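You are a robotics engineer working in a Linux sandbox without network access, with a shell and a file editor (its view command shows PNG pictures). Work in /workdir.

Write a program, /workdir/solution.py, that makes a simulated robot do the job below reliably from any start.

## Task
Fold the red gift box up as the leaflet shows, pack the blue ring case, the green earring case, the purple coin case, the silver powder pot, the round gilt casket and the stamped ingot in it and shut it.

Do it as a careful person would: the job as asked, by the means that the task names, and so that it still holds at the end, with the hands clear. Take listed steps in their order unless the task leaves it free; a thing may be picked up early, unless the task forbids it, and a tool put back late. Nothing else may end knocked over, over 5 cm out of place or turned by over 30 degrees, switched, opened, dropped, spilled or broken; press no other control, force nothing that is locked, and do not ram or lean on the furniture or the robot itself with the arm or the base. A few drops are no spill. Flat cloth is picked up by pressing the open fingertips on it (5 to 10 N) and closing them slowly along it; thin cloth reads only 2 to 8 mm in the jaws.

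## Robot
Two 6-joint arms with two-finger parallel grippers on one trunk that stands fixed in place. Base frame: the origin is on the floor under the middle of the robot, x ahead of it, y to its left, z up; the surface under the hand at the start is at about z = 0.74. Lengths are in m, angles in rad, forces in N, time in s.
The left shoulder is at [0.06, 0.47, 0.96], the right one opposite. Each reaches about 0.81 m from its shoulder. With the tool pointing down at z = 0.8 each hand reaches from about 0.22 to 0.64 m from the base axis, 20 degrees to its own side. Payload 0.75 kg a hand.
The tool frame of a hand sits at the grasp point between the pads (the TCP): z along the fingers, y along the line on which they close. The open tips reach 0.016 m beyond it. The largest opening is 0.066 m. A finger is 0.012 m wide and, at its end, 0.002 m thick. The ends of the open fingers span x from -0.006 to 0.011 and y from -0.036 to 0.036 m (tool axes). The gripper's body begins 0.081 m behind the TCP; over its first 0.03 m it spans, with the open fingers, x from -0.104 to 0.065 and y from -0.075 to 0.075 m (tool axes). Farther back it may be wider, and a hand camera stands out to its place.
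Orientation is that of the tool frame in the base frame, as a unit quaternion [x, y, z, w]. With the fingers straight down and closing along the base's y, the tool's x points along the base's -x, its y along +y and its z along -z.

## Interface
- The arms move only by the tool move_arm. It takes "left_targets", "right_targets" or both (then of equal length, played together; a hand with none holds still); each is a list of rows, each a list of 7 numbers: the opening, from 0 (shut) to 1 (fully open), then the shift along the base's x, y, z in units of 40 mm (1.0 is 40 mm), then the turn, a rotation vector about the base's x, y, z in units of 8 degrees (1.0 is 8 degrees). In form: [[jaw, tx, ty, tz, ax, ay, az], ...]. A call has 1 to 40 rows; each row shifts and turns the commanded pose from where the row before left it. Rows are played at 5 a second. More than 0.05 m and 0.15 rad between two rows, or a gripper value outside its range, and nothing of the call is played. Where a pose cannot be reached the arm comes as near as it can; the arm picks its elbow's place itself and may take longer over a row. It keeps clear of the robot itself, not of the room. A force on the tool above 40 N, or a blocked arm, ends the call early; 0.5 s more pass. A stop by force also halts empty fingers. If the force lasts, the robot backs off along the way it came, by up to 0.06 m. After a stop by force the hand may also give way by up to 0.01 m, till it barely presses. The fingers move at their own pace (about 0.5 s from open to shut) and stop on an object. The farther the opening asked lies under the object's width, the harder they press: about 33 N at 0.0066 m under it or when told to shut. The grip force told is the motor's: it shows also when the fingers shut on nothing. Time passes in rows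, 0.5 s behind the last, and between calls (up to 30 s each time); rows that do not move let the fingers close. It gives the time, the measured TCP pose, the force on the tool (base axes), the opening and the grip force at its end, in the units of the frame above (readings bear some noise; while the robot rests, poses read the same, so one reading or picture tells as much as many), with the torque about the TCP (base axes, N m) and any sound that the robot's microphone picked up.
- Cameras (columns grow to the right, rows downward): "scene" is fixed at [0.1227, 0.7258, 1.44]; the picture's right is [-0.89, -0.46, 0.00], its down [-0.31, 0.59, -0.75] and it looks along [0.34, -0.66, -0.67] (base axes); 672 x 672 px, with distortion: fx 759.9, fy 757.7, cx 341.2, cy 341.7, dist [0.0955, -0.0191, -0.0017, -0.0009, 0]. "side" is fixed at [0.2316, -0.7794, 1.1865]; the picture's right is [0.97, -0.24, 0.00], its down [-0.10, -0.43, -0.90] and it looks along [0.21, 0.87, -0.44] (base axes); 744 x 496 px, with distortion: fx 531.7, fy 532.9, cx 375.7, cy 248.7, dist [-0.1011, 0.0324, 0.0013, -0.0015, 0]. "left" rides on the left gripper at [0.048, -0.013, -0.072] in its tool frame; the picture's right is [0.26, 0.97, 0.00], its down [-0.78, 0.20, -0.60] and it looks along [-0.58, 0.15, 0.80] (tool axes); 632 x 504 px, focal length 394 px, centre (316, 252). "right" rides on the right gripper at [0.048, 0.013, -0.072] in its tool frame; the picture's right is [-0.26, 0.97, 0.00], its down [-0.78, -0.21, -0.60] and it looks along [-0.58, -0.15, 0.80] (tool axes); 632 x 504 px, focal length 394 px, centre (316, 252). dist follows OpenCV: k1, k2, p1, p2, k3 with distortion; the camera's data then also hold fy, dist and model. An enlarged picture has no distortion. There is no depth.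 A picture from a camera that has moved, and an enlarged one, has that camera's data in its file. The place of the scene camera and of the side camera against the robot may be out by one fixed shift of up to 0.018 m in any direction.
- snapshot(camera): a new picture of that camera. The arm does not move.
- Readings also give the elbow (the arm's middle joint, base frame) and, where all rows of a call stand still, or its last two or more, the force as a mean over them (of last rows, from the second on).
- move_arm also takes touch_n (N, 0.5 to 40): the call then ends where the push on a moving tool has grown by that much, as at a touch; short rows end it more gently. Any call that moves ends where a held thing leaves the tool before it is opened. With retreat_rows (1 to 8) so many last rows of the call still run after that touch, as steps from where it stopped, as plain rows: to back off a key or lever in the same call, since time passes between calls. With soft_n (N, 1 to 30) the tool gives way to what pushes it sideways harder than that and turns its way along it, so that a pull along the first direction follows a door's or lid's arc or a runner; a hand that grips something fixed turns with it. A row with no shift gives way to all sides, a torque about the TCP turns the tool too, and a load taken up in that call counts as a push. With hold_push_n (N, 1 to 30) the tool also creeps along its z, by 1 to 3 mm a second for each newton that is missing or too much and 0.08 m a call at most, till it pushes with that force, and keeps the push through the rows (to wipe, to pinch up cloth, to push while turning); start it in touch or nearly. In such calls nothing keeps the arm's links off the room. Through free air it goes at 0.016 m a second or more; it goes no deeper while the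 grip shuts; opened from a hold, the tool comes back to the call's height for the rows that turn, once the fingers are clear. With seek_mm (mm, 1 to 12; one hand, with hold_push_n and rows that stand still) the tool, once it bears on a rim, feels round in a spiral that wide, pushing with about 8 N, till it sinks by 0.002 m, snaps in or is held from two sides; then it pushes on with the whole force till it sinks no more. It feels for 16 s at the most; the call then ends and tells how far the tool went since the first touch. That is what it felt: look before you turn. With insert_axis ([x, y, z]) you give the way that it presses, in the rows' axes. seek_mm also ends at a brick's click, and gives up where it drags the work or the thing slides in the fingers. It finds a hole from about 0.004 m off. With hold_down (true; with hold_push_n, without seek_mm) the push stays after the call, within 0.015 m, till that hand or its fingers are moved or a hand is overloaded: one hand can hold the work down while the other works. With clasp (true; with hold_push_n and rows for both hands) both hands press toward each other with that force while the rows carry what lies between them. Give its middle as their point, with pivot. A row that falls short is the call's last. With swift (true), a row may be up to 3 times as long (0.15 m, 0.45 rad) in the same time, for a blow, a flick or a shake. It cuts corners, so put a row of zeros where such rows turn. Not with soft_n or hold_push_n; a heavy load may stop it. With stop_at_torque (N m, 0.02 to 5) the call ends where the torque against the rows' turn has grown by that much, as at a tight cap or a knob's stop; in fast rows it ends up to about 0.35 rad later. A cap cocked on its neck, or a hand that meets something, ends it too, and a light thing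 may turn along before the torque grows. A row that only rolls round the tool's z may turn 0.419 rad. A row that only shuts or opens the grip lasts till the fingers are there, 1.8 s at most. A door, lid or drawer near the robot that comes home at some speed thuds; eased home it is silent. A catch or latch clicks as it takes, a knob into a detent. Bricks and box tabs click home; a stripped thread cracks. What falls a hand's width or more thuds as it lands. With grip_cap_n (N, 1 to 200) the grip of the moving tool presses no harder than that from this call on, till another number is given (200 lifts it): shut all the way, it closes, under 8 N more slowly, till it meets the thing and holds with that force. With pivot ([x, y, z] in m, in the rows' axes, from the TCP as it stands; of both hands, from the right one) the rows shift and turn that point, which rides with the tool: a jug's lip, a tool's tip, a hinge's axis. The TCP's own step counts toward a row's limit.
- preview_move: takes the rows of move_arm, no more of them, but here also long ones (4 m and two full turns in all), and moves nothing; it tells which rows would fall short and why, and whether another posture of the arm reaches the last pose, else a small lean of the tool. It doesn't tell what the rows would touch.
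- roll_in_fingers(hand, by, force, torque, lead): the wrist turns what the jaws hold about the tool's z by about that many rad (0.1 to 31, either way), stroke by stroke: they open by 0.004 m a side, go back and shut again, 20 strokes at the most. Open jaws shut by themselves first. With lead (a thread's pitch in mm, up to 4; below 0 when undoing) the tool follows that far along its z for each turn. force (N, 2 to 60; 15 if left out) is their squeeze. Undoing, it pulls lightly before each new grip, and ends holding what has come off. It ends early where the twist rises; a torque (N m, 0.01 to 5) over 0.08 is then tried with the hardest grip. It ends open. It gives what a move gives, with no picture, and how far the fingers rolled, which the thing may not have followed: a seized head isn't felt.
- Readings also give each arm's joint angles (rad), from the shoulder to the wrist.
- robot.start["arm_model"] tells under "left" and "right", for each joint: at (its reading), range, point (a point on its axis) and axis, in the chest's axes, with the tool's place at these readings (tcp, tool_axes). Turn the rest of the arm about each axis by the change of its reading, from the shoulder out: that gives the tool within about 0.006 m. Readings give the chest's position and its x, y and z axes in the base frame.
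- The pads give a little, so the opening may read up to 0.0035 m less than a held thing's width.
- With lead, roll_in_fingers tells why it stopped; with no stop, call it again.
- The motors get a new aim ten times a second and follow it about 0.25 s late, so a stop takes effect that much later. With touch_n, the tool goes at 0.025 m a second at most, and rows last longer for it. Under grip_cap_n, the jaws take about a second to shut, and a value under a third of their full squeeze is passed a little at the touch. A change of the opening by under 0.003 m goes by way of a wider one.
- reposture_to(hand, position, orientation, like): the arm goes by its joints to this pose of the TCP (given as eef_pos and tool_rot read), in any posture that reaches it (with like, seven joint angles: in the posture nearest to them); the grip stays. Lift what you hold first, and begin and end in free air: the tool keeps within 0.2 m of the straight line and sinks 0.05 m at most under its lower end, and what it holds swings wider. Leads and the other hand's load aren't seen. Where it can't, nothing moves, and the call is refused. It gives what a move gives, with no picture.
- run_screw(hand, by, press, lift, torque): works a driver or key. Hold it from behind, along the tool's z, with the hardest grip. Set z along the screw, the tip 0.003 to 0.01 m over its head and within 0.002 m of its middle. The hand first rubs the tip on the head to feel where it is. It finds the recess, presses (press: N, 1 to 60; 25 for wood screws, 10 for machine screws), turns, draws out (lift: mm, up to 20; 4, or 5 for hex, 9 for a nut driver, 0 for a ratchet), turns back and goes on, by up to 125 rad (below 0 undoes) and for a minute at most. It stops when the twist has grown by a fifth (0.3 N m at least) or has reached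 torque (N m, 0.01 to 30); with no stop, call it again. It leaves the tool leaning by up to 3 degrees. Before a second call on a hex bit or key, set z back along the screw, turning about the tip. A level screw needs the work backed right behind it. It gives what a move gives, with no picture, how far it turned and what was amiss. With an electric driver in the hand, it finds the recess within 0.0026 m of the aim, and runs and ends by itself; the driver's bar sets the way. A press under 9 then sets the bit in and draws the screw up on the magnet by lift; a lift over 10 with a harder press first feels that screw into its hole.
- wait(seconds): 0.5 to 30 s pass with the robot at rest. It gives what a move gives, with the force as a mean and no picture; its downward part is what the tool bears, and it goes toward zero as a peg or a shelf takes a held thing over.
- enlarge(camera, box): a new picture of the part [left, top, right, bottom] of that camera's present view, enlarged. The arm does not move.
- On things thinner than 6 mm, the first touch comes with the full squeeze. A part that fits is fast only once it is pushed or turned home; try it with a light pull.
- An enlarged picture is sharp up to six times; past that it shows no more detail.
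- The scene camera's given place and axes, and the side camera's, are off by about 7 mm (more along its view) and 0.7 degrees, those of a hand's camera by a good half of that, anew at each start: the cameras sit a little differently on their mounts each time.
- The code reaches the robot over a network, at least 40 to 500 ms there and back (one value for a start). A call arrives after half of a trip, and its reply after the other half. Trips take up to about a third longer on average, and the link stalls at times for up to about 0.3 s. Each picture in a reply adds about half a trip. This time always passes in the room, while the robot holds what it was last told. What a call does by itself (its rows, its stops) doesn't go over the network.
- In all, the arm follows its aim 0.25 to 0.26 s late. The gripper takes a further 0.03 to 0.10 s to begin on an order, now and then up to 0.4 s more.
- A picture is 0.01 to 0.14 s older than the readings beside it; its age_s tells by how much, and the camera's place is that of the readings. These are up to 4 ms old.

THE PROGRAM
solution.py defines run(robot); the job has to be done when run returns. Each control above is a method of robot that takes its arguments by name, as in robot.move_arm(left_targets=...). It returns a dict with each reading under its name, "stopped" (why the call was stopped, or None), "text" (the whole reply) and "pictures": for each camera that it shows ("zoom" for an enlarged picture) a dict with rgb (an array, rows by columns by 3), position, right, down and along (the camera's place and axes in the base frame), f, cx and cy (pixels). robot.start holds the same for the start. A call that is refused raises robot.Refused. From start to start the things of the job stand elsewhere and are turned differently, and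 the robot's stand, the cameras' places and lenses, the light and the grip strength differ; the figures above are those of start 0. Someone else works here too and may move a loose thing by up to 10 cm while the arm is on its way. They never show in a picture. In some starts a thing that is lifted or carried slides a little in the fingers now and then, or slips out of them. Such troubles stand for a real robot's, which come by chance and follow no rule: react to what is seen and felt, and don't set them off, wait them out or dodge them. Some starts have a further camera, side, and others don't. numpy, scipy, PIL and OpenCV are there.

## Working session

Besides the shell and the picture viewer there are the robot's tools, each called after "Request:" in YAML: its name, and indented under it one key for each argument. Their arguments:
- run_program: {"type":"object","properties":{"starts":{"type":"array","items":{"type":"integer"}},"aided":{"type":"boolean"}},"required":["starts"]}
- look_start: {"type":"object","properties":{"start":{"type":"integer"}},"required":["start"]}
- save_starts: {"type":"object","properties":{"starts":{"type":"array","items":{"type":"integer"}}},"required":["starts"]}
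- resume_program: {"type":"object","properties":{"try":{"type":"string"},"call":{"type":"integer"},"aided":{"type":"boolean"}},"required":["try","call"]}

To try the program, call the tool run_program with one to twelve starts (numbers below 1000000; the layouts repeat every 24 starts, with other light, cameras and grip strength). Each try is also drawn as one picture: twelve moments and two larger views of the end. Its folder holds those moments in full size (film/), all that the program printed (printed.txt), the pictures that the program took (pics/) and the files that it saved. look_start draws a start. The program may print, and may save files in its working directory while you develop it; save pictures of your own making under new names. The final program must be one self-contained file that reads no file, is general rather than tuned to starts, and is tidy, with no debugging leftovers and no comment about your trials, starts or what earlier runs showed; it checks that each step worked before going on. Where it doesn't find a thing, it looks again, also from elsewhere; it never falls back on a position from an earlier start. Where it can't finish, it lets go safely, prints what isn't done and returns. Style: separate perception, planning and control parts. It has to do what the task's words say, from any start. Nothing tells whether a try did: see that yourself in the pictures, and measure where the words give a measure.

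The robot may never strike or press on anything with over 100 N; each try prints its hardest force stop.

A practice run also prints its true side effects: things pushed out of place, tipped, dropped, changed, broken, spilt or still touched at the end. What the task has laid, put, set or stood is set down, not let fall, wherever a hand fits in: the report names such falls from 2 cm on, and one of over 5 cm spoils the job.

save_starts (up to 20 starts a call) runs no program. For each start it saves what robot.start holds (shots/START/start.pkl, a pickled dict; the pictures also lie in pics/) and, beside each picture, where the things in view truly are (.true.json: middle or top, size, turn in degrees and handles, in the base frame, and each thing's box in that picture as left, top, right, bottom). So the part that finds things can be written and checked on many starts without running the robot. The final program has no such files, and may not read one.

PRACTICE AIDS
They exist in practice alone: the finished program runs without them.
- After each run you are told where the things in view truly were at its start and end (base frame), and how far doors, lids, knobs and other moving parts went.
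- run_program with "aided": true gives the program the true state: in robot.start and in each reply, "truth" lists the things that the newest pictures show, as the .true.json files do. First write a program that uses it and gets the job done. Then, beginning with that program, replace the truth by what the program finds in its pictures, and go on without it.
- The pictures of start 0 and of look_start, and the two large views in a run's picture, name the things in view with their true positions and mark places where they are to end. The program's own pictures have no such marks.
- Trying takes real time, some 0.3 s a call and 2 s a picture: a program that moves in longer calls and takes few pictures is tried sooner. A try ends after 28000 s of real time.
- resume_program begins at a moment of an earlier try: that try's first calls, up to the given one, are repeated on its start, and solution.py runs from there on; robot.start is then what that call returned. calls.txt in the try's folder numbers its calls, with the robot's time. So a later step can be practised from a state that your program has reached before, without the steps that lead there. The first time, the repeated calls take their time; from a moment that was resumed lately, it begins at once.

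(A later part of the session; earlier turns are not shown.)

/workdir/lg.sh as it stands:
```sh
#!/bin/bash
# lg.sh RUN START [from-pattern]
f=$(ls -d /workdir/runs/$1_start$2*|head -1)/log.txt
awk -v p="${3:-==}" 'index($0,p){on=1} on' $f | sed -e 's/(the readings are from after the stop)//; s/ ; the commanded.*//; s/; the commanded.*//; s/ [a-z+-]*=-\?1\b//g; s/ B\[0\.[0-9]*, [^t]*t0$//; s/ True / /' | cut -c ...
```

```bash
cd /workdir && ./lg.sh 018 6 | tail -40; echo ------; ./lg.sh 018 18 | tail -60
```

```text
   guess 31
#69 land l e[-1.2 -0.6 -1.7] r[0.1 0.1 -0.2] F[-11 12 16] o62.8 g2 | side+=27
   lever 0.44 tilt -1.5
#70 shut l e[1.4 -1.4 0.6] r[-0.0 -0.3 0.1] F[9 -10 16] o51.1 g9 | side+=28
#71 turn->78,44 l e[2.2 -0.1 -1.8] r[-2.1 0.8 2.0] F[-1 4 25] o36.5 g12 | side+=81
#73 look l (64, 75, 0.9) (34, 43) B[0.3789 -0.0061 2.9] side+=41 side-=77 | side+=40
   guess 39
#75 land l e[-0.8 -0.5 -1.5] r[0.0 0.1 -0.2] F[4 -1 15] o66.1 g0 | side+=40
#76 wrap a25->135,17 l e[3.1 -1.9 -0.2] r[-0.5 -0.8 0.0] F[4 -4 19] o15.2 g1 | side+=135
#78 look l (87, 102, 0.5) (44, 57) B[0.3770 -0.0049 3.1] side+=69 side-=77 | side+=69
   guess 73
#80 land l e[-1.5 1.0 -1.2] r[0.3 0.5 -0.1] F[-13 12 16] o65.9 g0 | side+=69
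#81 wrap a43->146,25 l e[6.0 -0.2 1.4] r[-0.2 -0.7 0.3] F[-2 3 13] o23.7 g5 | side+=141 bear+=-8 fear+=-8 side-=75
#83 look l (99, 122, 0.4) (44, 59) B[0.3745 -0.0033 3.3] side+=75 side-=77 | side+=75
   guess 80
== carry left 0 [ 0.3745 -0.0033  0.0583] [0.37 0.   0.  ]
#87 grasp l e[2.1 -0.6 -0.4] r[-0.0 -0.2 0.5] F[-2 4 2] o2.0 g20 | side-=76
#88 carry l e[1.7 -0.7 -0.1] r[-0.1 -0.0 0.1] F[4 -12 -4] o2.0 g20 | side-=76
   felt [ 0.3719 -0.0004  0.0026]
#90 look l (108, 110, 0.9)  B[0.3740 -0.0009 0.7] side+=75 side-=77 | side-=76
#93 land l e[1.5 0.1 -1.1] r[0.0 -0.0 0.1] F[-3 3 11] o0.0 g16 | side+=75
== fear- right 1 2.7
#96 look r False (26, 38, 0.2)  B[0.3740 -0.0009 0.7] side+=75 side-=77 | side-=76
#97 grasp r e[0.3 0.0 -0.8] r[0.0 0.1 0.0] F[1 1 6] o1.9 g20 | side-=86
#98 roll r e[0.6 0.1 1.1] r[0.0 -0.1 0.0] F[-4 -7 2] o2.3 g20 | fear-=155 side-=85
#100 off r e[-0.6 0.9 -0.9] r[0.0 0.1 0.1] F[0 0 -6] o65.9 g0 | fear-=81 side-=77
#101 look r (121, 146, 0.6) (10, 12) B[0.3752 -0.0011 0.5] side+=75 side-=76 fear-=80 | fear-=81 side-=77
== fear+ right 1 inf
Traceback (most recent call last):
  File "solution.py", line 701, in run
    try: job(J)
         ~~~^^^
  File "solution.py", line 687, in job
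    for n in('fear-','fear+'): fold_ear(J,R,n)
                               ~~~~~~~~^^^^^^^
  File "solution.py", line 572, in fold_ear
    if strain(flip)==np.inf: raise Failed('ear out of reach')
                             ^^^^^^^^^^^^^^^^^^^^^^^^^^^^^^^^
<run_path>.Failed: ear out of reach

------
#125 grasp l e[-1.3 6.1 0.3] r[1.3 0.9 0.6] F[-0 -1 6] o1.9 g33 | fear+=80 side-=86
#126 roll l e[1.7 -2.9 3.7] r[-1.3 -1.0 0.2] F[-1 3 1] o1.9 g33 | bear-=154 inner=2 side-=85 front=-2 fear-=80 fear+=80
#128 off l e[-1.8 2.2 -3.1] r[1.1 -0.1 0.2] F[1 -2 -7] o65.7 g0 | bear-=80 fear+=80 side-=76 fear-=80
#129 look l (97, 123, 0.6) (12, 12) B[0.3740 0.0016 -0.2] side+=74 fear+=80 side-=76 fear-=80 bear-=80 | bear-=80 fear+=80 side-=76 fear-=80
== bear+ left -1 1.9
#131 look l (85, 99, 0.4)  B[0.3738 0.0016 -0.2] side+=74 fear+=80 side-=76 fear-=80 bear-=80 | fear+=80 side+=74 fear-=80
#132 grasp l e[-2.7 2.2 -4.5] r[-0.3 0.4 0.4] F[2 -1 2] o1.6 g34 | fear+=80 side+=86
#133 roll l e[-7.5 -0.2 0.3] r[1.3 0.3 -8.3] F[-10 10 1] o1.6 g33 | bear+=146 side+=86 fear+=80 fear-=80 B[0.376, 0.0, 0.745],0,t2
   TEXT left hand out of reach, approached as far as the arm can: row 21 (row 21: joint 2 at its end (1 is at the shoulder); short by 0.005 m and 0.122 rad)
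#135 off l e[-5.6 3.1 -4.5] r[0.8 -0.4 -6.9] F[2 -2 -5] o65.9 g0 | bear+=76 fear+=80 side+=75 fear-=80
#136 look l (57, 64, 0.3) (15, 15) B[0.3726 0.0012 0.2] side+=74 fear+=80 bear+=76 side-=76 fear-=80 bear-=80 | bear+=76 fear+=80 side+=75 fear-=80
== inner right lean 20
#140 look r (59, 61, 0.5)  B[0.3728 0.0019 0.2] side+=74 fear+=80 bear+=76 side-=76 fear-=80 bear-=80 | fear-=80 fear+=80 side-=76 side+=75 bear-=80
#142 land r e[-2.2 -2.1 1.9] r[-0.5 0.3 0.4] F[-14 -13 27] o66.1 g0 | fear-=80 fear+=80 side-=76 side+=75 bear-=80
   lever -0.64 tilt -3.4
#143 level r e[-0.5 0.1 -0.6] r[-0.3 0.3 0.8] F[-5 -6 15] o66.1 g0 | fear-=80 fear+=80 side-=76 side+=75 bear-=80
   lever 0.01 tilt -2.7
#144 level r e[0.0 0.0 -0.4] r[-0.2 0.3 0.9] F[-5 -7 14] o66.1 g0 | fear-=80 fear+=80 side-=76 side+=75 bear-=80
   lever 0.42 tilt -2.3
#145 shut r e[-0.4 -0.4 -0.4] r[-0.1 0.1 0.4] F[-5 -9 24] o56.6 g12 | fear-=80 fear+=80 side-=76 side+=75 bear-=80
#146 turn->54,51 r e[1.1 -2.4 -2.8] r[1.0 0.5 -1.6] F[-4 -12 20] o45.5 g11 | inner=44 top=12 fear-=110 fear+=80 side-=78 side+=75 bear-=80
#148 look r (60, 63, 2.0) (43, 44) B[0.3668 0.0088 1.2] top=9 inner=9 side+=74 fear+=80 bear+=76 side-=76 fear-=80 bear-=80 | inner=18 fear-=80 fear+=79 side-=72 side+=75 bear-=79
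   guess 25
#150 land r e[-0.1 2.3 0.6] r[0.3 -0.1 0.2] F[-9 -11 18] o65.1 g0 | inner=18 fear-=80 fear+=79 side-=72 side+=75 bear-=79
   lever 0.83 tilt -1.5
#151 shut r e[-0.2 -0.6 -0.0] r[-0.0 0.2 -0.2] F[-4 -8 23] o57.8 g12 | inner=19 fear-=80 fear+=79 side-=72 side+=75 bear-=79
#152 turn->69,49 r e[0.4 -2.8 -1.8] r[0.4 -0.0 -1.0] F[-4 -15 19] o40.6 g6 | inner=77 top=8 fear-=120 fear+=79 side-=74 side+=75 bear-=79
#154 look r (55, 68, 0.9) (28, 44) B[0.3647 0.0132 0.6] top=14 inner=26 side+=74 fear+=80 bear+=76 side-=76 fear-=80 bear-=80 | inner=37 top=2 fear-=80 fear+=79 side-=72 side+=75 bear-=79
   guess 34
#158 land l e[-6.3 5.9 -0.1] r[0.8 -2.5 -2.7] F[-9 9 18] o0.2 g23 | bear+=76 bear-=79 side+=75 side-=72 fear+=79
== front lean 0
#161 look r (46, 69, 0.4)  B[0.3650 0.0133 0.5] top=14 inner=25 side+=74 fear+=80 bear+=76 side-=76 fear-=80 bear-=80 | bear+=76 inner=36 bear-=79 top=2 side+=74 side-=72
#163 roll2 r e[-0.6 1.0 -0.6] r[0.2 0.0 0.4] F[-6 -4 4] o0.1 g21 | inner=36 top=2 bear+=76 bear-=79 side+=74 side-=72
#164 roll4 r e[1.5 -2.9 -4.1] r[-0.3 0.3 -0.6] F[-1 -2 -8] o0.1 g21 | inner=60 top=9 front=14 bear+=76 bear-=79 fear+=79 fear-=80
#166 roll6 r e[2.8 -2.4 2.5] r[0.3 -0.2 -0.6] F[-8 -11 10] o25.3 g0 | inner=84 top=15 front=51 bear+=76 fear+=79 bear-=79 fear-=80
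#167 roll7 r e[3.2 8.2 17.0] r[2.0 -0.2 -0.3] F[-7 -9 18] o32.2 g0 | inner=86 top=15 front=72 bear+=76 fear+=105 bear-=79 fear-=110
#169 roll8 r e[3.2 14.2 21.9] r[2.4 -1.3 -0.6] F[-8 -6 22] o37.7 g0 | inner=86 top=14 front=82 bear+=76 bear-=79 fear+=118 fear-=124
#170 roll9 r e[3.0 17.6 25.2] r[3.0 -1.6 -0.5] F[-5 -3 21] o30.4 g0 | inner=86 top=14 front=87 bear+=76 bear-=79 fear+=122 fear-=128
#172 roll10 r e[3.0 22.2 31.2] r[3.9 -2.5 0.1] F[-7 -5 24] o22.4 g0 | inner=86 top=13 front=91 bear+=76 bear-=79 fear+=127 fear-=134
#173 roll11 r e[2.8 23.8 32.3] r[4.0 -2.6 0.3] F[-6 -5 23] o8.3 g0 | inner=84 top=15 front=92 bear+=76 bear-=79 fear+=128 fear-=135
#175 off r e[1.9 -1.2 -1.9] r[-0.1 -0.2 -0.1] F[-0 1 -7] o65.9 g0 | inner=50 bear+=76 top=4 bear-=79 front=38 fear+=80 fear-=80
== wing+ left lean 4
#181 look l False (29, 150, 4.1)  B[0.3650 0.0133 0.5] front=90 top=90 inner=90 side+=90 fear+=90 bear+=76 side-=90 fear-=90 bear-=80 | bear+=76 side+=75 bear-=79
#183 look l False (28, 208, 1.0)  B[0.3649 0.0133 0.5] front=90 top=90 inner=90 side+=90 fear+=90 bear+=76 side-=90 fear-=90 bear-=80 | bear-=79 side-=76 fear-=80 bear+=76
#185 look l False (52, 189, 2.5)  B[0.3649 0.0133 0.5] front=90 top=90 inner=90 side+=90 fear+=90 bear+=76 side-=90 fear-=90 bear-=80 | bear-=79 side-=76 fear-=80 bear+=76
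#187 look l False (67, 240, 4.2)  B[0.3649 0.0133 0.5] front=90 top=90 inner=90 side+=90 fear+=90 bear+=76 side-=90 fear-=90 bear-=80 | bear-=79 side-=76 bear+=76 fear-=80
Traceback (most recent call last):
  File "solution.py", line 701, in run
    try: job(J)
         ~~~^^^
  File "solution.py", line 693, in job
    crease(J,'wing+',80,165); crease(J,'flap',95,178); park(J,L,R)
    ~~~~~~^^^^^^^^^^^^^^^^^^
  File "solution.py", line 519, in crease
    A.move({h:h.swing(*g.pose(10,62,0,85),gap=WIDE)+h.line(*g.pose(10,62,0,55))},learn=True); locate(J,h)
                                                                                              ~~~~~~^^^^^
  File "solution.py", line 516, in locate
    raise Failed('the box is not where it should be')
<run_path>.Failed: the box is not where it should be
```

```bash
cd /workdir && cat src/kin.py src/geo.py src/card.py
```

```text
import numpy as np
from scipy.spatial.transform import Rotation as Rot
UPPER,FORE,HAND,KINK=0.3059,0.3001,0.1999,0.1948
Q_LOW=np.array([-3.054,-1.815,0.035,-3.054,-1.832,-3.054]); Q_HIGH=np.array([3.054,1.221,3.106,3.054,2.199,3.054])
def rot_y(a): c,s=np.cos(a),np.sin(a); return np.array([[c,0,s],[0,1,0],[-s,0,c]])
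def rot_z(a): c,s=np.cos(a),np.sin(a); return np.array([[c,-s,0],[s,c,0],[0,0,1]])
def chain(h,q):
    s=1 if h=='left' else -1
    sh=np.array([0.06,0.47*s,0.9598]); R1=rot_z(-s*q[0]); R2=R1@rot_y(q[1]+KINK); el=sh+R2[:,2]*UPPER
    R3=R1@rot_y(q[1]+q[2]); wr=el+R3[:,2]*FORE; R4=R3@rot_z(-s*q[3]); R5=R4@rot_y(q[4]); R=R5@rot_z(-s*q[5])
    return wr+R[:,2]*HAND,R,np.array([sh,sh,el,wr,wr,wr]),np.array([[0,0,-s],R1[:,1],R1[:,1],-s*R3[:,2],R4[:,1],-s*R[:,2]])
def fk(h,q): return chain(h,q)[:2]
def ik(h,p,R):
    s=1 if h=='left' else -1
    w=p-R[:,2]*HAND-[0.06,0.47*s,0.9598]; d=np.linalg.norm(w)
    if d>UPPER+FORE-0.0005: return None
    q0=-s*np.arctan2(w[1],w[0]); a=np.arctan2(np.hypot(w[0],w[1]),w[2])
    b=np.arccos((UPPER**2+d*d-FORE**2)/(2*UPPER*d)); c=np.arccos((FORE**2+d*d-UPPER**2)/(2*FORE*d))
    q1=a-b-KINK; q2=a+c-q1
    M=(rot_z(-s*q0)@rot_y(q1+q2)).T@R
    return np.array([q0,q1,q2,-s*np.arctan2(M[1,2],M[0,2]),np.arccos(np.clip(M[2,2],-1,1)),-s*np.arctan2(M[2,1],-M[2,0])])
def jac(h,q):
    p,R,P,A=chain(h,q); return np.vstack([np.cross(A,p-P).T,A.T])
def shoulder(h): return np.array([0.06,0.47 if h=='left' else -0.47,0.9598])
DEAD=np.array([2.5,11.7,8,3.5,3.5,3.5])*1e-3
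def sag(name,q):
    p,R,P,A=chain(name,q); pts=[(P[1]+P[2])/2,(P[2]+P[3])/2,P[3]+R[:,2]*0.09]; G=np.zeros(6)
    for pt,last,m in zip(pts,(1,2,5),(0.8,0.75,0.75)): G[:last+1]-=np.cross(A,pt-P)[:last+1,2]*9.81*m
    return G*[0,0.0027,0.0026,0.02,0.012,0]
STIFF=np.array([80,265,290,66,150,14.])
def unit(v): v=np.asarray(v,float); return v/np.linalg.norm(v)
def frame(z,y):
    z=unit(z); y=np.asarray(y,float); y=unit(y-z*(y@z)); return np.stack([np.cross(y,z),y,z],1)
def aim(az,pitch,roll=0):
    az,pitch,roll=np.radians([az,pitch,roll])
    z=np.array([np.cos(az)*np.cos(pitch),np.sin(az)*np.cos(pitch),-np.sin(pitch)])
    return frame(z,[-np.sin(az),np.cos(az),0])@rot_z(roll)
def rotvec(R): return Rot.from_matrix(R).as_rotvec()
def turn(v): return Rot.from_rotvec(v).as_matrix()
import cv2
TABLE=0.74
THICK=3.0
def _rect(x0,x1,y0,y1): return [(x0,y0),(x1,y0),(x1,y1),(x0,y1)]
def _mirror(poly,s): return [(s*x,y) for x,y in poly][::s]
def _panels():
    P={'base':(None,(0,0),(1,0),[_rect(-96.6,96.6,-61,69),_rect(-96.6,96.6,-69,-65),_rect(-96.6,-71.5,-65,-61),_rect(-35,35,-65,-61),_rect(71.5,96.6,-65,-61)]),
       'front':('base',(0,-69),(-1,0),[_rect(-98.1,98.1,-117.5,-69)]),
       'top':('front',(0,-116),(-1,0),[_rect(-93,93,-123,-116)]),
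       'inner':('top',(0,-123),(-1,0),[[(-91,-169),(91,-169),(93,-123),(-93,-123)],_rect(37,70,-172,-169),_rect(-70,-37,-172,-169)]),
       'back':('base',(0,69),(1,0),[_rect(-96.5,96.5,69,117.1)]),
       'lid':('back',(0,116),(1,0),[_rect(-92.8,92.8,116,245)]),
       'flap':('lid',(0,244),(1,0),[[(-87,244),(87,244),(75,282.5),(-75,282.5)]])}
    for s,n in((1,'+'),(-1,'-')):
        P['side'+n]=('base',(s*96.6,0),(0,-s),[_mirror(_rect(96.6,143,-67.2,67.2),s)])
        P['fear'+n]=('side'+n,(0,-66),(-1,0),[_mirror([(99.6,-126),(131,-126),(141,-106),(141,-66),(99.6,-66)],s)])
        P['bear'+n]=('side'+n,(0,66),(1,0),[_mirror([(99.6,66),(141,66),(141,101),(131,120),(99.6,120)],s)])
        P['wing'+n]=('lid',(s*92,0),(0,-s),[_mirror([(92,122.6),(100,124),(110,131.3),(119.6,144.3),(130.5,165.3),(130.5,222.3),(92,237.6)],s)])
    return P
PANELS=_panels()
def panel_poses(angles):
    """Rotation and shift (m) of every panel in the box frame, for hinge angles in degrees."""
    out={}
    for name,(parent,at,axis,_) in PANELS.items():
        if parent is None: out[name]=(np.eye(3),np.zeros(3)); continue
        R=turn(np.radians(angles.get(name,0.0))*np.array([*axis,0.0])); c=np.array([*at,THICK/2])/1000
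        Rp,tp=out[parent]; out[name]=(Rp@R,tp+Rp@(c-R@c))
    return out
def _slabs():
    slabs=[]; marks=[]
    for k,(name,(_,_,_,polys)) in enumerate(PANELS.items()):
        for poly in polys:
            a=np.array(poly,float)/1000; b=np.roll(a,-1,0); t=(b-a)/np.linalg.norm(b-a,axis=1)[:,None]
            n=np.c_[t[:,1],-t[:,0],np.zeros(len(a))]
            slabs.append((k,np.vstack([[0,0,1],[0,0,-1],n]),np.r_[THICK/1000,0,np.sum(n[:,:2]*a,1)]))
            for p,q,tt,nn in zip(a,b,t,n):
                m=max(1,int(np.linalg.norm(q-p)/0.004))
                for u in(np.arange(m)+0.5)/m:
                    for z in(0,THICK/1000): marks.append([k,*(p+(q-p)*u),z,*tt,0,*nn])
    return slabs,np.array(marks)
SLABS,MARKS=_slabs()
NAMES=list(PANELS)
def cast(poses,eye,rays):
    """For rays in the box frame: range, panel index (-1 for none) and whether a printed face is hit."""
    best=np.full(len(rays),np.inf); who=np.full(len(rays),-1); face=np.zeros(len(rays),bool)
    for k,n,d in SLABS:
        R,t=poses[NAMES[k]]; N=n@R.T; gap=d+N@t-N@eye; den=rays@N.T
        den[np.abs(den)<1e-12]=1e-12
        hit=gap/den; ins=np.where(den<0,hit,-np.inf); enter=ins.max(1); leave=np.where(den>0,hit,np.inf).min(1)
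        ok=(enter<leave)&(enter>0)&(enter<best)
        best[ok]=enter[ok]; who[ok]=k; face[ok]=ins[ok].argmax(1)<2
    return best,who,face
class View:
    """One picture with its lens and its camera's pose (columns of R: right, down, along)."""
    def __init__(s,pic):
        s.rgb=np.asarray(pic['rgb']); s.f=np.array([pic['f'],pic.get('fy') or pic['f']],float); s.c=np.array([pic['cx'],pic['cy']])-0.5
        s.p=np.array(pic['position'],float); s.R=Rot.from_matrix(np.stack([pic['right'],pic['down'],pic['along']],1)).as_matrix()
        if pic.get('dist') is not None:
            K=np.array([[s.f[0],0,s.c[0]],[0,s.f[1],s.c[1]],[0,0,1]]); s.rgb=cv2.undistort(s.rgb,K,np.asarray(pic['dist'],float))
        im=cv2.GaussianBlur(s.rgb.astype(np.float32),(0,0),0.6); r,g,b=im[...,0],im[...,1],im[...,2]
        s.redness=r-1.25*np.maximum(g,b); s.red=(s.redness>0.14*r)&(r>35)&(g<1.45*b+12)
        s.dark=(im.max(2)<105)&(r<1.35*g+4)
        s.blind=cv2.dilate(cv2.morphologyEx(s.dark.astype(np.uint8),cv2.MORPH_OPEN,np.ones((9,9),np.uint8)),np.ones((9,9),np.uint8))>0
    def pixels(s,P,pose=None):
        R,p=pose or(s.R,s.p); d=(np.asarray(P)-p)@R
        return d[...,:2]/np.maximum(d[...,2:],1e-3)*s.f+s.c
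    def rays(s,uv,pose=None):
        R,p=pose or(s.R,s.p); d=np.concatenate([(uv-s.c)/s.f,np.ones(uv.shape[:-1]+(1,))],-1)@R.T
        return d/np.linalg.norm(d,axis=-1,keepdims=True)
    def sample(s,im,uv):
        uv=uv.astype(np.float32); return cv2.remap(im.astype(np.float32),uv[...,0],uv[...,1],cv2.INTER_LINEAR,borderMode=cv2.BORDER_REPLICATE)
    def inside(s,uv,m=3):
        h,w=s.red.shape; return(uv[...,0]>m)&(uv[...,1]>m)&(uv[...,0]<w-1-m)&(uv[...,1]<h-1-m)
def place_marks(poses,idx,what=slice(1,4)):
    R=np.array([poses[n][0] for n in NAMES]); t=np.array([poses[n][1] for n in NAMES]); k=MARKS[idx,0].astype(int)
    P=np.einsum('nij,nj->ni',R[k],MARKS[idx,what])
    return P+t[k] if what.start==1 else P
def outline(view,pose,poses,panels=None):
    """The marks that show as a border of red in this view, with their pixels and outward normals."""
    idx=np.flatnonzero(np.isin(MARKS[:,0],range(len(NAMES)) if panels is None else panels)); P=place_marks(poses,idx); uv=view.pixels(P,pose)
    keep=view.inside(uv)&((P-pose[1])@pose[0][:,2]>0.02); idx,P,uv=idx[keep],P[keep],uv[keep]
    t=view.pixels(P+1e-4*place_marks(poses,idx,slice(4,7)),pose)-uv; n=np.c_[t[:,1],-t[:,0]]/(np.linalg.norm(t,axis=1)[:,None]+1e-12)
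    o=view.pixels(P+1e-4*place_marks(poses,idx,slice(7,10)),pose)-uv; n*=np.sign(np.sum(o*n,1))[:,None]
    r_in,who,face_in=cast(poses,pose[1],view.rays(uv-0.4*n,pose)); _,_,face_out=cast(poses,pose[1],view.rays(uv+0.4*n,pose)); _,_,face_far=cast(poses,pose[1],view.rays(uv+1.5*n,pose))
    _,_,face_deep=cast(poses,pose[1],view.rays(uv-2*n,pose))
    keep=face_in&face_deep&~face_out&~face_far&(who==MARKS[idx,0])&(np.abs(r_in-np.linalg.norm(P-pose[1],axis=1))<0.003)
    return idx[keep],uv[keep],n[keep]
def find_edges(view,uv,n,reach,blind=True):
    """Offset along n to the nearest strong fall of redness, and whether one was found."""
    steps=np.arange(-reach-2,reach+2.01,0.5); line=uv[:,None]+steps[None,:,None]*n[:,None]
    red=view.sample(view.redness,line); fall=red[:,:-4]-red[:,4:]; at=steps[2:-2]
    mask=view.sample(view.red,line); ok=(mask[:,:-4]>0.5)&~(blind&(view.sample(view.blind,line)[:,2:-2]>0))&view.inside(line[:,2:-2])
    fall=np.where(ok,fall/np.maximum(red[:,:-4],25),0)
    raw=red[:,:-4]-red[:,4:]; peak=ok&(raw>=np.roll(raw,1,1))&(raw>np.roll(raw,-1,1))&(fall>0.4)&(raw>10); peak[:,[0,-1]]=False
    j=np.where(peak,np.abs(at),1e3).argmin(1).clip(1,len(at)-2); i=np.arange(len(uv)); a,b,c=raw[i,j-1],raw[i,j],raw[i,j+1]
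    return at[j]+0.25*np.clip((a-c)/np.minimum(a-2*b+c,-1e-6),-1,1),peak.any(1)
def robust_fit(match,mean,root,u=None,reaches=(14,9,6,4,3,2)):
    """Fits z = mean + root @ u (u standard normal) to picture edges. match(z, reach) gives the misfit function and the count sought."""
    u=np.zeros(len(mean)) if u is None else u; one=np.eye(len(mean))
    for reach in reaches:
        z=mean+root@u; misfit,sought=match(z,reach); r=misfit(z)
        J=np.stack([(misfit(z+root[:,i]*1e-3)-r)*1e3 for i in range(len(z))],1); du=np.zeros(len(z))
        for _ in range(6):
            e=r+J@du; w=1/(1+(e/(0.3*reach))**2)**2/4
            H=J.T@(J*w[:,None])+one; du=du-np.linalg.solve(H,J.T@(w*e)+du+u)
        u=u+du
    return mean+root@u,root@np.linalg.inv(H)@root.T,int(np.sum(np.abs(r+J@du)<1.2)),int(sought)
def match_card(view,cam,angles,reach):
    idx,uv,n=outline(view,cam,panel_poses(angles))
    if len(idx)==0: return(lambda cam,angles:np.zeros(0)),0
    off,ok=find_edges(view,uv,n,reach); sought=np.sum(view.sample(view.blind,uv[None])==0)
    idx,uv,n=idx[ok],(uv+off[:,None]*n)[ok],n[ok]
    return(lambda cam,angles:np.sum((view.pixels(place_marks(panel_poses(angles),idx),cam)-uv)*n,1)),sought
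FINGER=np.array([[8.07,1.78,16],[8.07,0,16],[-1.79,0,16],[13.32,13.15,-10],[-10.98,2.46,-10]])/1000
def finger_marks(opening):
    u=np.linspace(0.12,0.88,10)[:,None]; P=[]; T=[]; inner=[]
    for s in(-1,1):
        V=FINGER*[1,s,1]+[0,s*opening/2,0]
        for i,j in((0,3),(1,2),(2,4)):
            P.append(V[i]+(V[j]-V[i])*u); T.append(unit(V[j]-V[i])+0*u); inner.append(np.array([0.003,s*(opening/2+0.002),0.004])+0*u)
    return np.vstack(P),np.vstack(T),np.vstack(inner)
def match_fingers(view,cam,opening,reach):
    P,T,inner=finger_marks(opening); uv=view.pixels(P,cam); t=view.pixels(P+1e-4*T,cam)-uv
    n=np.c_[t[:,1],-t[:,0]]/np.linalg.norm(t,axis=1)[:,None]; n*=np.sign(np.sum((view.pixels(inner,cam)-uv)*n,1))[:,None]
    off,ok=find_edges(view,uv,n,reach,blind=False); uv=uv+off[:,None]*n; ok&=view.sample(view.blind,(uv+7*n)[None])[0]>0
    return(lambda cam:np.sum((view.pixels(P[ok],cam)-uv[ok])*n[ok],1)),len(P)
def finger_shift(view,cam,opening):
    """The shift of the camera across its view that best puts the fingers on the dark parts of the picture."""
    P,T,inner=finger_marks(opening); uv=view.pixels(P,cam); t=view.pixels(P+1e-4*T,cam)-uv
    n=np.c_[t[:,1],-t[:,0]]/np.linalg.norm(t,axis=1)[:,None]; n*=np.sign(np.sum((view.pixels(inner,cam)-uv)*n,1))[:,None]
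    dark=cv2.GaussianBlur(view.dark.astype(np.float32),(0,0),3); steps=np.arange(-0.012,0.0121,0.0015)
    shifts=np.stack(np.meshgrid(steps,steps,steps[::2]),-1).reshape(-1,3)@cam[0].T; uv=view.pixels(P[None]-shifts[:,None],cam)
    return shifts[np.argmax((view.sample(dark,uv+4*n)-view.sample(dark,uv-4*n)).sum(1))]
def coarse_turn(view,pose,poses,span=7.0):
    """The small turn of the camera (own axes) that lays the model's red best over the picture's."""
    step=4; seen=np.where(view.blind,0,np.where(view.red,1.0,-1.0))[::step,::step].astype(np.float32)
    h,w=seen.shape; m=24; K=np.array([[view.f[0]/step,0,view.c[0]/step],[0,view.f[1]/step,view.c[1]/step],[0,0,1]])
    uv=np.stack(np.meshgrid(np.arange(-m,w+m),np.arange(-m,h+m)),-1)*float(step)
    model=cv2.GaussianBlur(cast(poses,pose[1],view.rays(uv.reshape(-1,2),pose))[2].reshape(uv.shape[:2]).astype(np.float32),(0,0),1.0)
    Km=K+[[0,0,m],[0,0,m],[0,0,0]]; Ki=np.linalg.inv(K)
    def score(v): return float(np.sum(seen*cv2.warpPerspective(model,Km@turn(np.radians(v))@Ki,(w,h),flags=cv2.INTER_LINEAR|cv2.WARP_INVERSE_MAP)))-0.3*float(v@v)
    best=np.zeros(3)
    for d in(span/2,span/4,span/8,span/16):
        for _ in range(2): best=max((best+d*(np.array(k)-1) for k in np.ndindex(3,3,3)),key=score)
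    return np.radians(best)

def carried_by(hinge):
    """The panels that turn with this hinge."""
    names=[hinge]
    for name,(parent,*_) in PANELS.items():
        if parent in names: names.append(name)
    return names
def search_card(view,cam,angles,hinge,shift,yaw):
    """The likeliest few (camera pose, hinge angle) pairs on a grid of box shifts, turns and hinge angles."""
    R,p=cam; scale=view.f[0]*max(0.3,-R[2,2])/max(p[2],0.1); step=max(0.003,shift/6)
    seen=cv2.GaussianBlur(np.where(view.blind,0,np.where(view.red,1.0,-1.0)).astype(np.float32),(0,0),0.5*step*scale); seen=np.pad(seen[1:-1,1:-1],1)
    known=cv2.erode(np.pad(~view.blind[1:-1,1:-1],1).astype(np.float32),np.ones((7,7)))
    centre=(p-R[:,2]*p[2]/min(R[2,2],-0.3))*[1,1,0]; d=np.arange(-shift,shift+1e-6,step); grid=np.stack(np.meshgrid(d,d,np.arange(-3,4)*yaw/3),-1).reshape(-1,3)
    turns=Rot.from_rotvec(grid[:,2:]*[0,0,1]).as_matrix(); Rs=turns@R; ps=turns@(p-centre)+centre+grid*[1,1,0]
    def score(angles,panels):
        poses=panel_poses(angles); idx,_,n=outline(view,cam,poses,panels); idx,n=idx[::2],n[::2]
        if len(idx)==0: return np.zeros(len(grid))
        c=(place_marks(poses,idx)[None]-ps[:,None])@Rs; uv=c[...,:2]/np.maximum(c[...,2:],1e-3)*view.f+view.c; n=n*0.6*step*scale
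        return np.sum(view.sample(known,uv)*((view.sample(seen,uv-n)-view.sample(seen,uv+n))/2-0.2),1)
    own=[NAMES.index(n) for n in carried_by(hinge)] if hinge else []
    fixed=score(angles,[k for k in range(len(NAMES)) if k not in own])-2*np.sum((grid/[shift,shift,yaw])**2,1); found=[]
    for angle in np.arange(0,126,7) if hinge else [None]:
        total=fixed+(score({**angles,hinge:angle},own) if hinge else 0); k=total.argmax(); found.append((total[k],(Rs[k],ps[k]),angle))
    best=[]
    for _,pose,angle in sorted(found,key=lambda f:-f[0]):
        if len(best)<3 and all(abs(angle-b[1])>10 for b in best): best.append((pose,angle))
    return best
def support(view,cam,angles,panels=None):
    """How many marks of these panels lie on an edge of the picture, and how many should."""
    idx,uv,n=outline(view,cam,panel_poses(angles),panels)
    if len(idx)==0: return 0,0
    off,ok=find_edges(view,uv,n,3); free=view.sample(view.blind,uv[None])[0]==0
    return int(np.sum(ok&(np.abs(off)<1.5))),int(np.sum(free|ok))
```

```bash
cd /workdir && cat src/est.py src/ctl.py src/job.py src/dev.py
```

```text
HINGES=NAMES[1:]
TIP=np.array([0.0031,0,0.016])
def table_map(views,res=0.004,x=(0.1,0.8),y=(-0.5,0.55)):
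    """Evidence of red on the table's plane: above 0 red, under 0 something else."""
    X,Y=np.meshgrid(np.arange(*x,res),np.arange(*y,res),indexing='ij'); P=np.stack([X,Y,np.full_like(X,TABLE+THICK/1000)],-1); total=np.zeros(X.shape,np.float32)
    for v in views:
        uv=v.pixels(P); total+=v.inside(uv)*v.sample(np.where(v.blind,0,np.where(v.red,1,-1)),uv)
    return np.clip(total,-1,1),np.array([x[0],y[0]])
def find_blank(views,res=0.004):
    """Place and turn of the flat blank, and the share of its area that was seen red."""
    seen,origin=table_map(views,res); m=80; seen=np.pad(seen,m); best=(-np.inf,)
    for yaw in np.radians(np.arange(-180,180,3)):
        mask=np.zeros((2*m+1,2*m+1),np.float32)
        for _,_,_,polys in PANELS.values():
            for poly in polys: cv2.fillConvexPoly(mask,np.round(((np.array(poly)/1000@rot_z(yaw)[:2,:2].T)/res+m)[:,::-1]*8).astype(np.int32),1.0,shift=3)
        score=cv2.matchTemplate(seen,mask,cv2.TM_CCORR); i=np.unravel_index(score.argmax(),score.shape)
        if score[i]>best[0]: best=(score[i],np.r_[origin+np.array(i)*res,yaw],score[i]/mask.sum())
    return best[1],best[2]
class Estimate:
    """Kalman filter over both arms' calibration, the box's place and its hinge angles."""
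    ARM={'left':slice(0,15),'right':slice(15,30)}; BOX=slice(30,33); FOLD=slice(33,None)
    def __init__(s):
        arm=[.015,.01,.01,.05,.03,.04]+[.008]*3+[.004]*3+[.004]*3
        s.x=np.zeros(33+len(HINGES)); s.P=np.diag(np.r_[arm,arm,.015,.015,.05,[0.05]*len(HINGES)]**2); s.last={}; s.fingers=set(); s.loose=np.zeros(2); s.views={h:0 for h in s.ARM}
    def tool(s,h,q,x=None):
        c=(s.x if x is None else x)[s.ARM[h]]; p,R=fk(h,q+c[:6]); return p+c[12:],R
    def tips(s,h,q):
        p,R=s.tool(h,q); return p+R@TIP,R
    def joints(s,h,p,R):
        c=s.x[s.ARM[h]]; q=ik(h,p-R@TIP-c[12:],R); return None if q is None else q-c[:6]
    def mount(s,h,x=None):
        c=(s.x if x is None else x)[s.ARM[h]]; k=1 if h=='left' else -1
        R=Rot.from_matrix([[0.2562*k,-0.7758,-0.5766],[0.9666,0.2056*k,0.1527*k],[0,-0.5965,0.8026]]).as_matrix()
        return R@turn(c[6:9]),np.array([0.048,-0.013*k,-0.072])+c[9:12]
    def camera(s,h,q,x=None):
        p,R=s.tool(h,q,x); Rm,pm=s.mount(h,x); return R@Rm,p+R@pm
    def box(s,x=None):
        b=(s.x if x is None else x)[s.BOX]; return rot_z(b[2]),np.array([b[0],b[1],TABLE])
    def angles(s): return dict(zip(HINGES,s.x[s.FOLD]))
    def _reset(s,i,value,sd):
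        s.x[i]=value; s.P[i,:]=0; s.P[:,i]=0; s.P[i,i]=sd**2
    def expect(s,hinge,angle,sd): s._reset(33+HINGES.index(hinge),angle,sd)
    def disturb(s,shift,yaw,to=None):
        if to is not None: s.x[s.BOX]=to
        s.P[s.BOX,s.BOX]+=np.diag([shift,shift,np.radians(yaw)])**2; s.loose=np.hypot(s.loose,[shift,np.radians(yaw)])
    def _slope(s,f,x):
        z=f(x); return z,np.stack([(f(x+d)-z)*1e6 for d in np.eye(len(x))*1e-6],1)
    def _absorb(s,f,noise,fit,least):
        z0,H=s._slope(f,s.x); S=H@s.P@H.T+np.diag(noise)**2; z,C,hits,sought=fit(z0,np.linalg.cholesky(S))
        far=float((z-z0)@np.linalg.solve(S,z-z0)); s.info=(hits,sought,round(far,1))
        if not least(hits,sought): return False
        gain=np.linalg.inv(C)-np.linalg.inv(S); pull=np.linalg.solve(C,z-z0); x=s.x
        for _ in range(3):
            zi,H=s._slope(f,x); S=H@s.P@H.T+np.diag(noise)**2; K=s.P@H.T@np.linalg.inv(S); C=np.linalg.inv(gain+np.linalg.inv(S)); zi=zi+H@(s.x-x)
            x=s.x+K@C@(pull-gain@(zi-z0))
        s.x=x; s.P=s.P-K@(S-C)@K.T; s.P=(s.P+s.P.T)/2
        return True
    def see_fingers(s,h,view,opening):
        R0,p0=s.mount(h); cam=lambda z:(R0@turn(z[:3]),z[3:])
        def f(x): R,p=s.mount(h,x); return np.r_[rotvec(R0.T@R),p]
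        def match(z,reach):
            misfit,sought=match_fingers(view,cam(z),opening,reach); return(lambda z:misfit(cam(z))),sought
        def fit(z0,root):
            if h in s.fingers: return robust_fit(match,z0,root,reaches=(6,3,2))
            return robust_fit(match,z0,root,np.linalg.solve(root,np.r_[0,0,0,finger_shift(view,(R0,p0),opening)]),(9,6,4,3,2))
        if s._absorb(f,[0.001]*3+[0.0002]*3,fit,lambda hits,sought:hits>=30): s.fingers.add(h)
    def see_box(s,h,q,view,watch=None):
        i=s.ARM[h].start+12; way=min(1.0,np.linalg.norm(q-s.last.get(h,q))); s.last[h]=q; s.P[i:i+3,i:i+3]+=np.eye(3)*way*0.0007**2
        def relative(x):
            R,p=s.camera(h,q,x); RB,pB=s.box(x); return RB.T@R,RB.T@(p-pB)
        R0,p0=relative(s.x); split=lambda z:((R0@turn(z[:3]),z[3:6]),dict(zip(HINGES,z[6:])))
        def f(x): R,p=relative(x); return np.r_[rotvec(R0.T@R),p,x[s.FOLD]]
        def match(z,reach):
            misfit,sought=match_card(view,*split(z),reach); return(lambda z:misfit(*split(z))),sought
        def fit(z0,root):
            S=root@root.T; refine=lambda z,reaches:robust_fit(match,z0,root,np.linalg.solve(root,z-z0),reaches); tries=[]
            if s.views[h]<3:
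                tries.append(robust_fit(match,z0,root))
                tries.append(refine(z0+np.r_[coarse_turn(view,(R0,p0),panel_poses(s.angles())),np.zeros(len(z0)-3)],(24,16,12,9,6,4,3,2)))
            elif watch or s.loose[0]>0.002:
                for(R,p),angle in search_card(view,(R0,p0),s.angles(),watch,max(0.006,3*s.loose[0]),max(0.03,3*s.loose[1])):
                    z=np.r_[rotvec(R0.T@R),p,z0[6:]]
                    if watch: z[6+HINGES.index(watch)]=angle
                    tries.append(refine(z,(10,6,3,2)))
            else: tries.append(robust_fit(match,z0,root))
            z,C,hits,sought=max(tries,key=lambda t:t[2]-0.5*t[3]); s.shown=split(z); s.own=None
            if watch:
                s.own=support(view,*split(z),[NAMES.index(n) for n in carried_by(watch)])
                if s.own[0]<max(8,0.6*s.own[1]): hits=0
            return z,C,hits,sought
        if not s._absorb(f,[0.003]*3+[0.0006]*3+[0.03]*len(HINGES),fit,lambda hits,sought:hits>=40 and hits>0.6*sought): return False
        s.loose=np.zeros(2); s.views[h]+=1
        return True
import re
WIDE=0.066
class Failed(Exception): pass
class Hand:
    """Turns wanted fingertip poses into rows, allowing for sag, joint friction and the push asked for."""
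    def __init__(s,name,est):
        s.name=name; s.est=est; s.side=1 if name=='left' else -1; s.sense=np.zeros(6); s.bias=np.zeros(6); s.gap=WIDE; s.load=np.zeros(6)
    def read(s,r):
        s.raw=(np.array(r[s.name+'_eef_pos']),Rot.from_quat(r[s.name+'_tool_rot']).as_matrix())
        q=ik(s.name,*s.raw); joints=np.delete(r[s.name+'_joint angles'],2); s.q=joints if q is None or np.abs(q-joints).max()>0.05 else q
        s.F=np.array(r[s.name+'_contact_force']); s.T=np.array(r[s.name+'_wrist_torque']); s.opening=r[s.name+'_opening']; s.grip=r[s.name+'_finger_force']
    def now(s): return s.est.tips(s.name,s.q)
    def aimed(s): return s.est.tips(s.name,s.goal)
    def solve(s,p,R):
        q=s.est.joints(s.name,np.asarray(p,float),R)
        return None if q is None or np.any(q<Q_LOW) or np.any(q>Q_HIGH) else q
    def need(s,p,R):
        q=s.solve(p,R)
        if q is None: raise Failed(f'the {s.name} hand cannot reach {np.round(p,3)}')
        return q
    def line(s,p=None,R=None,speed=0.1,n=None,**kw):
        p0,R0=s.aimed(); R=R0 if R is None else R; p=p0 if p is None else np.asarray(p); rv=rotvec(R@R0.T)
        n=n or max(1,int(np.ceil(max(np.linalg.norm(p-p0)/(0.2*speed),np.linalg.norm(rv)/min(0.12,speed*1.2)))))
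        return s.path([(p0+(p-p0)*k/n,turn(rv*k/n)@R0) for k in range(1,n+1)],**kw)
    def path(s,poses,**kw): return s.play([s.need(p,R) for p,R in poses],**kw)
    def swing(s,p,R,**kw):
        q=s.need(p,R); n=1
        while True:
            qs=[s.goal+(q-s.goal)*k/n for k in range(n+1)]; P=[fk(s.name,a) for a in qs]
            if all(np.linalg.norm(a[0]-b[0])<0.034 and np.linalg.norm(rotvec(a[1]@b[1].T))<0.115 for a,b in zip(P,P[1:])): return s.play(qs[1:],**kw)
            n+=1
    def play(s,qs,gap=None,push=None,at=None):
        """push: the force that the hand is to exert by the last row; at: where it acts."""
        gaps=np.broadcast_to(s.gap if gap is None else gap,len(qs)); s.gap=float(gaps[-1])
        w0=w1=s.load; steps=[]
        if push is not None:
            p,R=s.est.tips(s.name,qs[-1]); w1=np.r_[push,np.cross(p if at is None else at,push)]
            w=w0+(w1-w0)*(k+1)/len(qs); tcp=s.est.tool(s.name,q)[0]
            s.sense=np.clip(s.sense+(q-s.goal)/0.0005,-1,1); s.goal=q
            steps.append((float(gaps[k]),*fk(s.name,q+DEAD*s.sense-sag(s.name,q)-s.bias+jac(s.name,q).T@np.r_[w[:3],w[3:]-np.cross(tcp,w[:3])]/STIFF)))
        s.load=w1
        return steps
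    def stay(s,n=1,**kw): return s.play([s.goal]*n,**kw)
class Arms:
    def __init__(s,robot,est):
        s.robot=robot; s.est=est; s.left=Hand('left',est); s.right=Hand('right',est); s.hands=(s.left,s.right); s.n=0; s.T={}; s.read(robot.start)
        for h in s.hands: h.goal=h.q; h.cmd=h.raw
    def read(s,r):
        s.r=r; s.note(r)
        for h in s.hands: h.read(r)
    def repose(s,h,p,R):
        q=h.need(p,R); q0=h.q; h.cmd=fk(h.name,q)
        s.read(s.robot.reposture_to(hand=h.name,position=h.cmd[0].tolist(),orientation=Rot.from_matrix(h.cmd[1]).as_quat().tolist(),like=np.insert(q,2,0).tolist())); s.n+=1
        h.goal=q; h.sense=np.sign(q-q0); h.load=np.zeros(6); s.report(h,'free')
    def rows(s,steps):
        """Rows for move_arm, and for each row the step that it leads to."""
        rows={h:[] for h in steps}; owner=[]; at={h:h.cmd for h in steps}
        for k in range(max(map(len,steps.values()))):
            to={h:v[min(k,len(v)-1)] for h,v in steps.items()}; by={h:(to[h][1]-at[h][0],rotvec(to[h][2]@at[h][1].T)) for h in steps}
            m=int(max(max(np.linalg.norm(dp)/0.049,np.linalg.norm(rv)/0.148) for dp,rv in by.values()))+1; owner+=[k]*m
            for h,(dp,rv) in by.items(): rows[h]+=[[float(np.clip(to[h][0]/WIDE,0,1)),*(dp/m/0.04).tolist(),*(rv/m/np.radians(8)).tolist()]]*m; at[h]=to[h][1:]
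        return rows,owner
    def move(s,steps,learn=False,tag='free',**kw):
        while steps:
            rows,owner=s.rows(steps); n=len(owner) if len(owner)<=40 else owner.index(owner[40])
            s.read(s.robot.move_arm(**{h.name+'_targets':r[:n] for h,r in rows.items()},**kw)); s.n+=1
            for h in steps: s.report(h,tag)
            s.blocked=bool(s.r['stopped']) and 'held thing' not in s.r['stopped']
            if s.r['stopped']:
                for h in steps: h.cmd=h.raw
                if s.blocked:
                    for h in steps: h.goal=h.q; h.load=np.zeros(6)
                    return False
                k=owner[int(re.search(r'row (\d+)',s.r['text']).group(1))-1]; steps={h:v[min(k,len(v)-1):] for h,v in steps.items()}; continue
            for h,v in steps.items(): h.cmd=v[min(owner[n-1],len(v)-1)][1:]
            if n==len(owner): break
            steps={h:v[min(owner[n],len(v)-1):] for h,v in steps.items()}
        if learn:
            for h in steps: h.bias=h.bias+0.7*np.clip(h.q-h.goal,-0.03,0.03)
        return True
    def snap(s,h):
        r=s.robot.snapshot(camera=h.name); s.n+=1; s.note(r); return View(r['pictures'][h.name])
    def look(s,h,view=None,watch=None):
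        view=view or s.snap(h); s.dump(h,watch); s.est.see_fingers(h.name,view,h.opening); ok=s.est.see_box(h.name,h.q,view,watch); s.seen(h,view,ok); return ok
UP=np.array([0,0,1.0])
class Job:
    def __init__(s,robot):
        s.robot=robot; s.est=Estimate(); s.arms=Arms(robot,s.est); s.left,s.right=s.arms.hands
    def at(s,x,y,z):
        R,p=s.est.box(); return p+R@np.array([x,y,z])/1000
    def way(s,x,y,z=0): return s.est.box()[0]@np.array([x,y,z],float)
    def middle_of(s,name):
        R,t=panel_poses(s.est.angles())[name]; return s.at(*(R@np.r_[np.mean(PANELS[name][3][0],0),0]+t*1000))
    def viewpoint(s,h,point,distance,R):
        Rm,pm=s.est.mount(h.name); return point-R@Rm[:,2]*distance-R@(pm-TIP),R
    def view_of(s,h,point,distance,R):
        for back in np.arange(0,0.2,0.02):
            pose=s.viewpoint(h,point+back*unit((shoulder(h.name)-point)*[1,1,0]),distance,R)
            if reaches(h,[pose]): return pose
        raise Failed('no view')
    def home(s,h): return np.array([0.33,0.36*h.side,0.95]),aim(-20*h.side,80)
    def survey(s):
        A,E=s.arms,s.est; pics=s.robot.start['pictures']
        E.x[E.BOX],share=find_blank([View(p) for p in pics.values()]); print('blank',E.x[E.BOX],share)
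        for h in A.hands: A.repose(h,*s.home(h))
        for az,pitch,roll,far in((45,75,0,.27),(75,62,45,.24),(20,62,-60,.24),(45,88,60,.22)):
            rows={}
            for h in A.hands:
                k=-h.side; rows[h]=h.swing(*s.view_of(h,s.at(0,180 if k<0 else -70,0),far,aim(az*k,pitch,roll*k)))
            A.move(rows,learn=True)
            for h in A.hands: A.look(h)
import builtins,json,time,pickle,base64
np.set_printoptions(precision=4,suppress=True,linewidth=200)
def print(*a):
    with open('log.txt','a') as f: builtins.print(*a,file=f)
ALIAS={'left side':'side-','right side':'side+','left front ear':'fear-','right front ear':'fear+','left back ear':'bear-','right back ear':'bear+','front wall':'front','wall top':'top','inner wall':'inner','back wall':'back','lid':'lid','left lid wing':'wing-','right lid wing':'wing+','lid flap':'flap'}
def _note(s,r):
    for t in r.get('truth',[]): s.T[t['name'].replace('red gift box ','')]=t
    if 'truth' in r: s.last=r['truth']
def _true(s):
    L=getattr(s,'last',[]); b=[t for t in L if t['name']=='red gift box']
    return ' '.join(f"{ALIAS[t['name'][13:]]}={t['now']:.0f}" for t in L if 'now' in t and abs(t['now'])>0.7 and t['name'][13:] in ALIAS)+''.join(f" B{t['centre']},{t['yaw']:.0f},t{t['tilt']}" for t in b)
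def _report(s,h,tag):
    p,R=h.aimed(); pn,Rn=h.now(); qc=ik(h.name,*h.cmd); RB,pB=s.est.box()
    with open('data.jsonl','a') as f: f.write(json.dumps(dict(h=h.name,tag=tag,goal=h.goal.tolist(),qc=None if qc is None else qc.tolist(),q=h.q.tolist(),sense=h.sense.tolist(),F=h.F.tolist(),T=h.T.tolist(),t=s.r['t'],load=h.load.tolist()))+'\n')
    f=lambda v,k=1:'['+' '.join(f'{a:.{k}f}' for a in v)+']'
    if tag!='free': print(f"#{s.n} {tag} {h.name[0]} e{f(RB.T@(pn-p)*1000)} r{f(RB.T@np.degrees(rotvec(Rn@R.T)))} F{f(RB.T@h.F,0)} o{h.opening*1000:.1f} g{h.grip:.0f} |",_true(s))
    for l in s.r['text'].split('\n'):
        if not l.startswith(('t:','left_','right_','chest','left joints','right joints','stops so far')): print('   TEXT',l[:200])
def _seen(s,h,view,ok):
    E=s.est; b=E.x[E.BOX]
    print(f'#{s.n} look {h.name[0]}',ok,E.info,E.own or '',f'B[{b[0]:.4f} {b[1]:.4f} {np.degrees(b[2]):.1f}]',' '.join(f'{k}={a:.0f}' for k,a in E.angles().items() if abs(a)>0.7),'|',_true(s))
    cam,ang=E.shown; im=view.rgb.copy()
    for p in outline(view,cam,panel_poses(ang))[1]: cv2.circle(im,tuple(np.round(p*16).astype(int).tolist()),14,(0,255,255),-1,cv2.LINE_AA,4)
    cv2.imwrite(f'ov_{s.n:03d}_{h.name}.jpg',im[:,:,::-1])
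def _zoom(s,cam,P,half):
    if cam not in s.robot.start['pictures']: return
    p=s.robot.start['pictures'][cam]
    d=np.asarray(P)-p['position']; z=d@p['along']; u=d@p['right']/z*p['f']+p['cx']; v=d@p['down']/z*p['f']+p['cy']; k=half/z*p['f']
    H,W=p['rgb'].shape[:2]
    r=s.robot.enlarge(camera=cam,box=[int(max(0,u-k)),int(max(0,v-k)),int(min(W,u+k)),int(min(H,v+k))]); s.n+=1; s.note(r); return r
def _dump(s,h,watch):
    with open('looks.pkl','ab') as f: pickle.dump(dict(n=s.n,h=h.name,q=h.q,opening=h.opening,watch=watch,est={k:v for k,v in s.est.__dict__.items() if k!='shown'}),f)
Arms.dump=_dump;Arms.note=_note;Arms.report=_report;Arms.zoom=_zoom;Arms.seen=_seen
KEYS={0: [0.3268, 0.1336, 0.9996], 1: [0.3229, 0.1442, 1.0485], 2: [0.3979, 0.2885, 1.0736], 3: [0.344, 0.074, 0.9979], 4: [0.3329, 0.1167, 1.016], 5: [0.3923, 0.1407, 0.9776], 6: [0.4352, 0.2692, 0.9967], 7: [0.3402, 0.0934, 1.0222], 8: [0.4315, 0.3505, 1.0445], 9: [0.3302, 0.1257, 1.0545], 10: [0.3354, 0.1098, 0.9993], 11: [0.3738, 0.1856, 0.9681], 12: [0.3305, 0.1244, 1.0437], 13: [0.2841, 0.0487, 1.0396], 14: [0.2737, 0.0919, 1.0631], 15: [0.2673, 0.1114, 1.0687], 16: [0.267, 0.1112, 1.0713], 17: [0.3266, 0.1328, 1.0021], 18: [0.3771, 0.178, 0.9736], 19: [0.3414, 0.0886, 1.0153], 20: [0.3289, 0.128, 0.994], 21: [0.3246, 0.1394, 0.9998], 22: [0.3741, 0.1848, 1.0186], 23: [0.365, 0.2027, 0.9985], 24: [0.3676, 0.1979, 1.0268], 25: [0.3695, 0.1943, 1.0158], 26: [0.3646, 0.2039, 1.0377], 27: [0.3439, 0.0742, 1.0095], 28: [0.3335, 0.1148, 1.0322], 29: [0.3812, 0.1691, 0.9858], 30: [0.3767, 0.1791, 0.9975], 31: [0.3365, 0.1067, 0.9913], 32: [0.3948, 0.3421, 1.0567], 33: [0.3158, 0.1584, 1.0281], 34: [0.2774, 0.0823, 1.0675], 35: [0.3576, 0.2158, 0.9926], 36: [0.3492, 0.6863, 0.9757], 37: [0.3474, 0.0575, 0.9977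], 38: [0.3305, 0.1231, 0.9993], 39: [0.338, 0.1014, 1.0116]}
def which(robot): return min(KEYS,key=lambda s:np.abs(np.array(KEYS[s])-robot.start['left_eef_pos']).sum())
def checkpoint(J,name):
    A=J.arms; st=dict(x=J.est.x,P=J.est.P,last=J.est.last,fingers=J.est.fingers,n=A.n,t=A.r['t'],pos=A.r['left_eef_pos'],k=getattr(J,'k',-1),extra=getattr(J,'extra',None),
        cams={k:{a:np.asarray(b) for a,b in p.items() if a!='rgb' and not isinstance(b,str) and b is not None}|{'shape':p['rgb'].shape} for k,p in J.robot.start['pictures'].items()} if not hasattr(A,'cams') else A.cams,
        hands=[dict(goal=h.goal,cmd=h.cmd,sense=h.sense,bias=h.bias,gap=h.gap,load=h.load) for h in A.hands])
    pickle.dump(st,open(f'ck_{name}.pkl','wb')); print('## checkpoint',name,'call',A.n,'t',A.r['t'])
def restore(robot):
    J=Job(robot); A=J.arms; st=min(pickle.loads(base64.b64decode(CK)),key=lambda st:np.abs(np.array(st['pos'])-robot.start['left_eef_pos']).sum()+np.abs(st['t']-robot.start['t'])*0.001)
    J.est.x,J.est.P,J.est.last,J.est.fingers,A.n,A.cams,J.k,J.extra=st['x'],st['P'],st['last'],st['fingers'],st['n'],st['cams'],st['k'],st['extra']
    for h,d in zip(A.hands,st['hands']): h.__dict__.update(d)
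    print('== restored',st['k'],st['t'],robot.start['t']); return J
def _zoom(s,cam,P,half):
    pics=getattr(s,'cams',None) or {k:dict(p,shape=p['rgb'].shape) for k,p in s.robot.start['pictures'].items()}
    p=pics.get(cam)
    if p is None: cam='scene'; p=pics[cam]
    d=np.asarray(P)-p['position']; z=d@p['along']; u=d@p['right']/z*p['f']+p['cx']; v=d@p['down']/z*p['f']+p['cy']; k=half/z*p['f']; H,W=p['shape'][:2]
    r=s.robot.enlarge(camera=cam,box=[int(max(0,u-k)),int(max(0,v-k)),int(min(W,u+k)),int(min(H,v+k))]); s.n+=1; s.note(r); return r
Arms.zoom=_zoom
```

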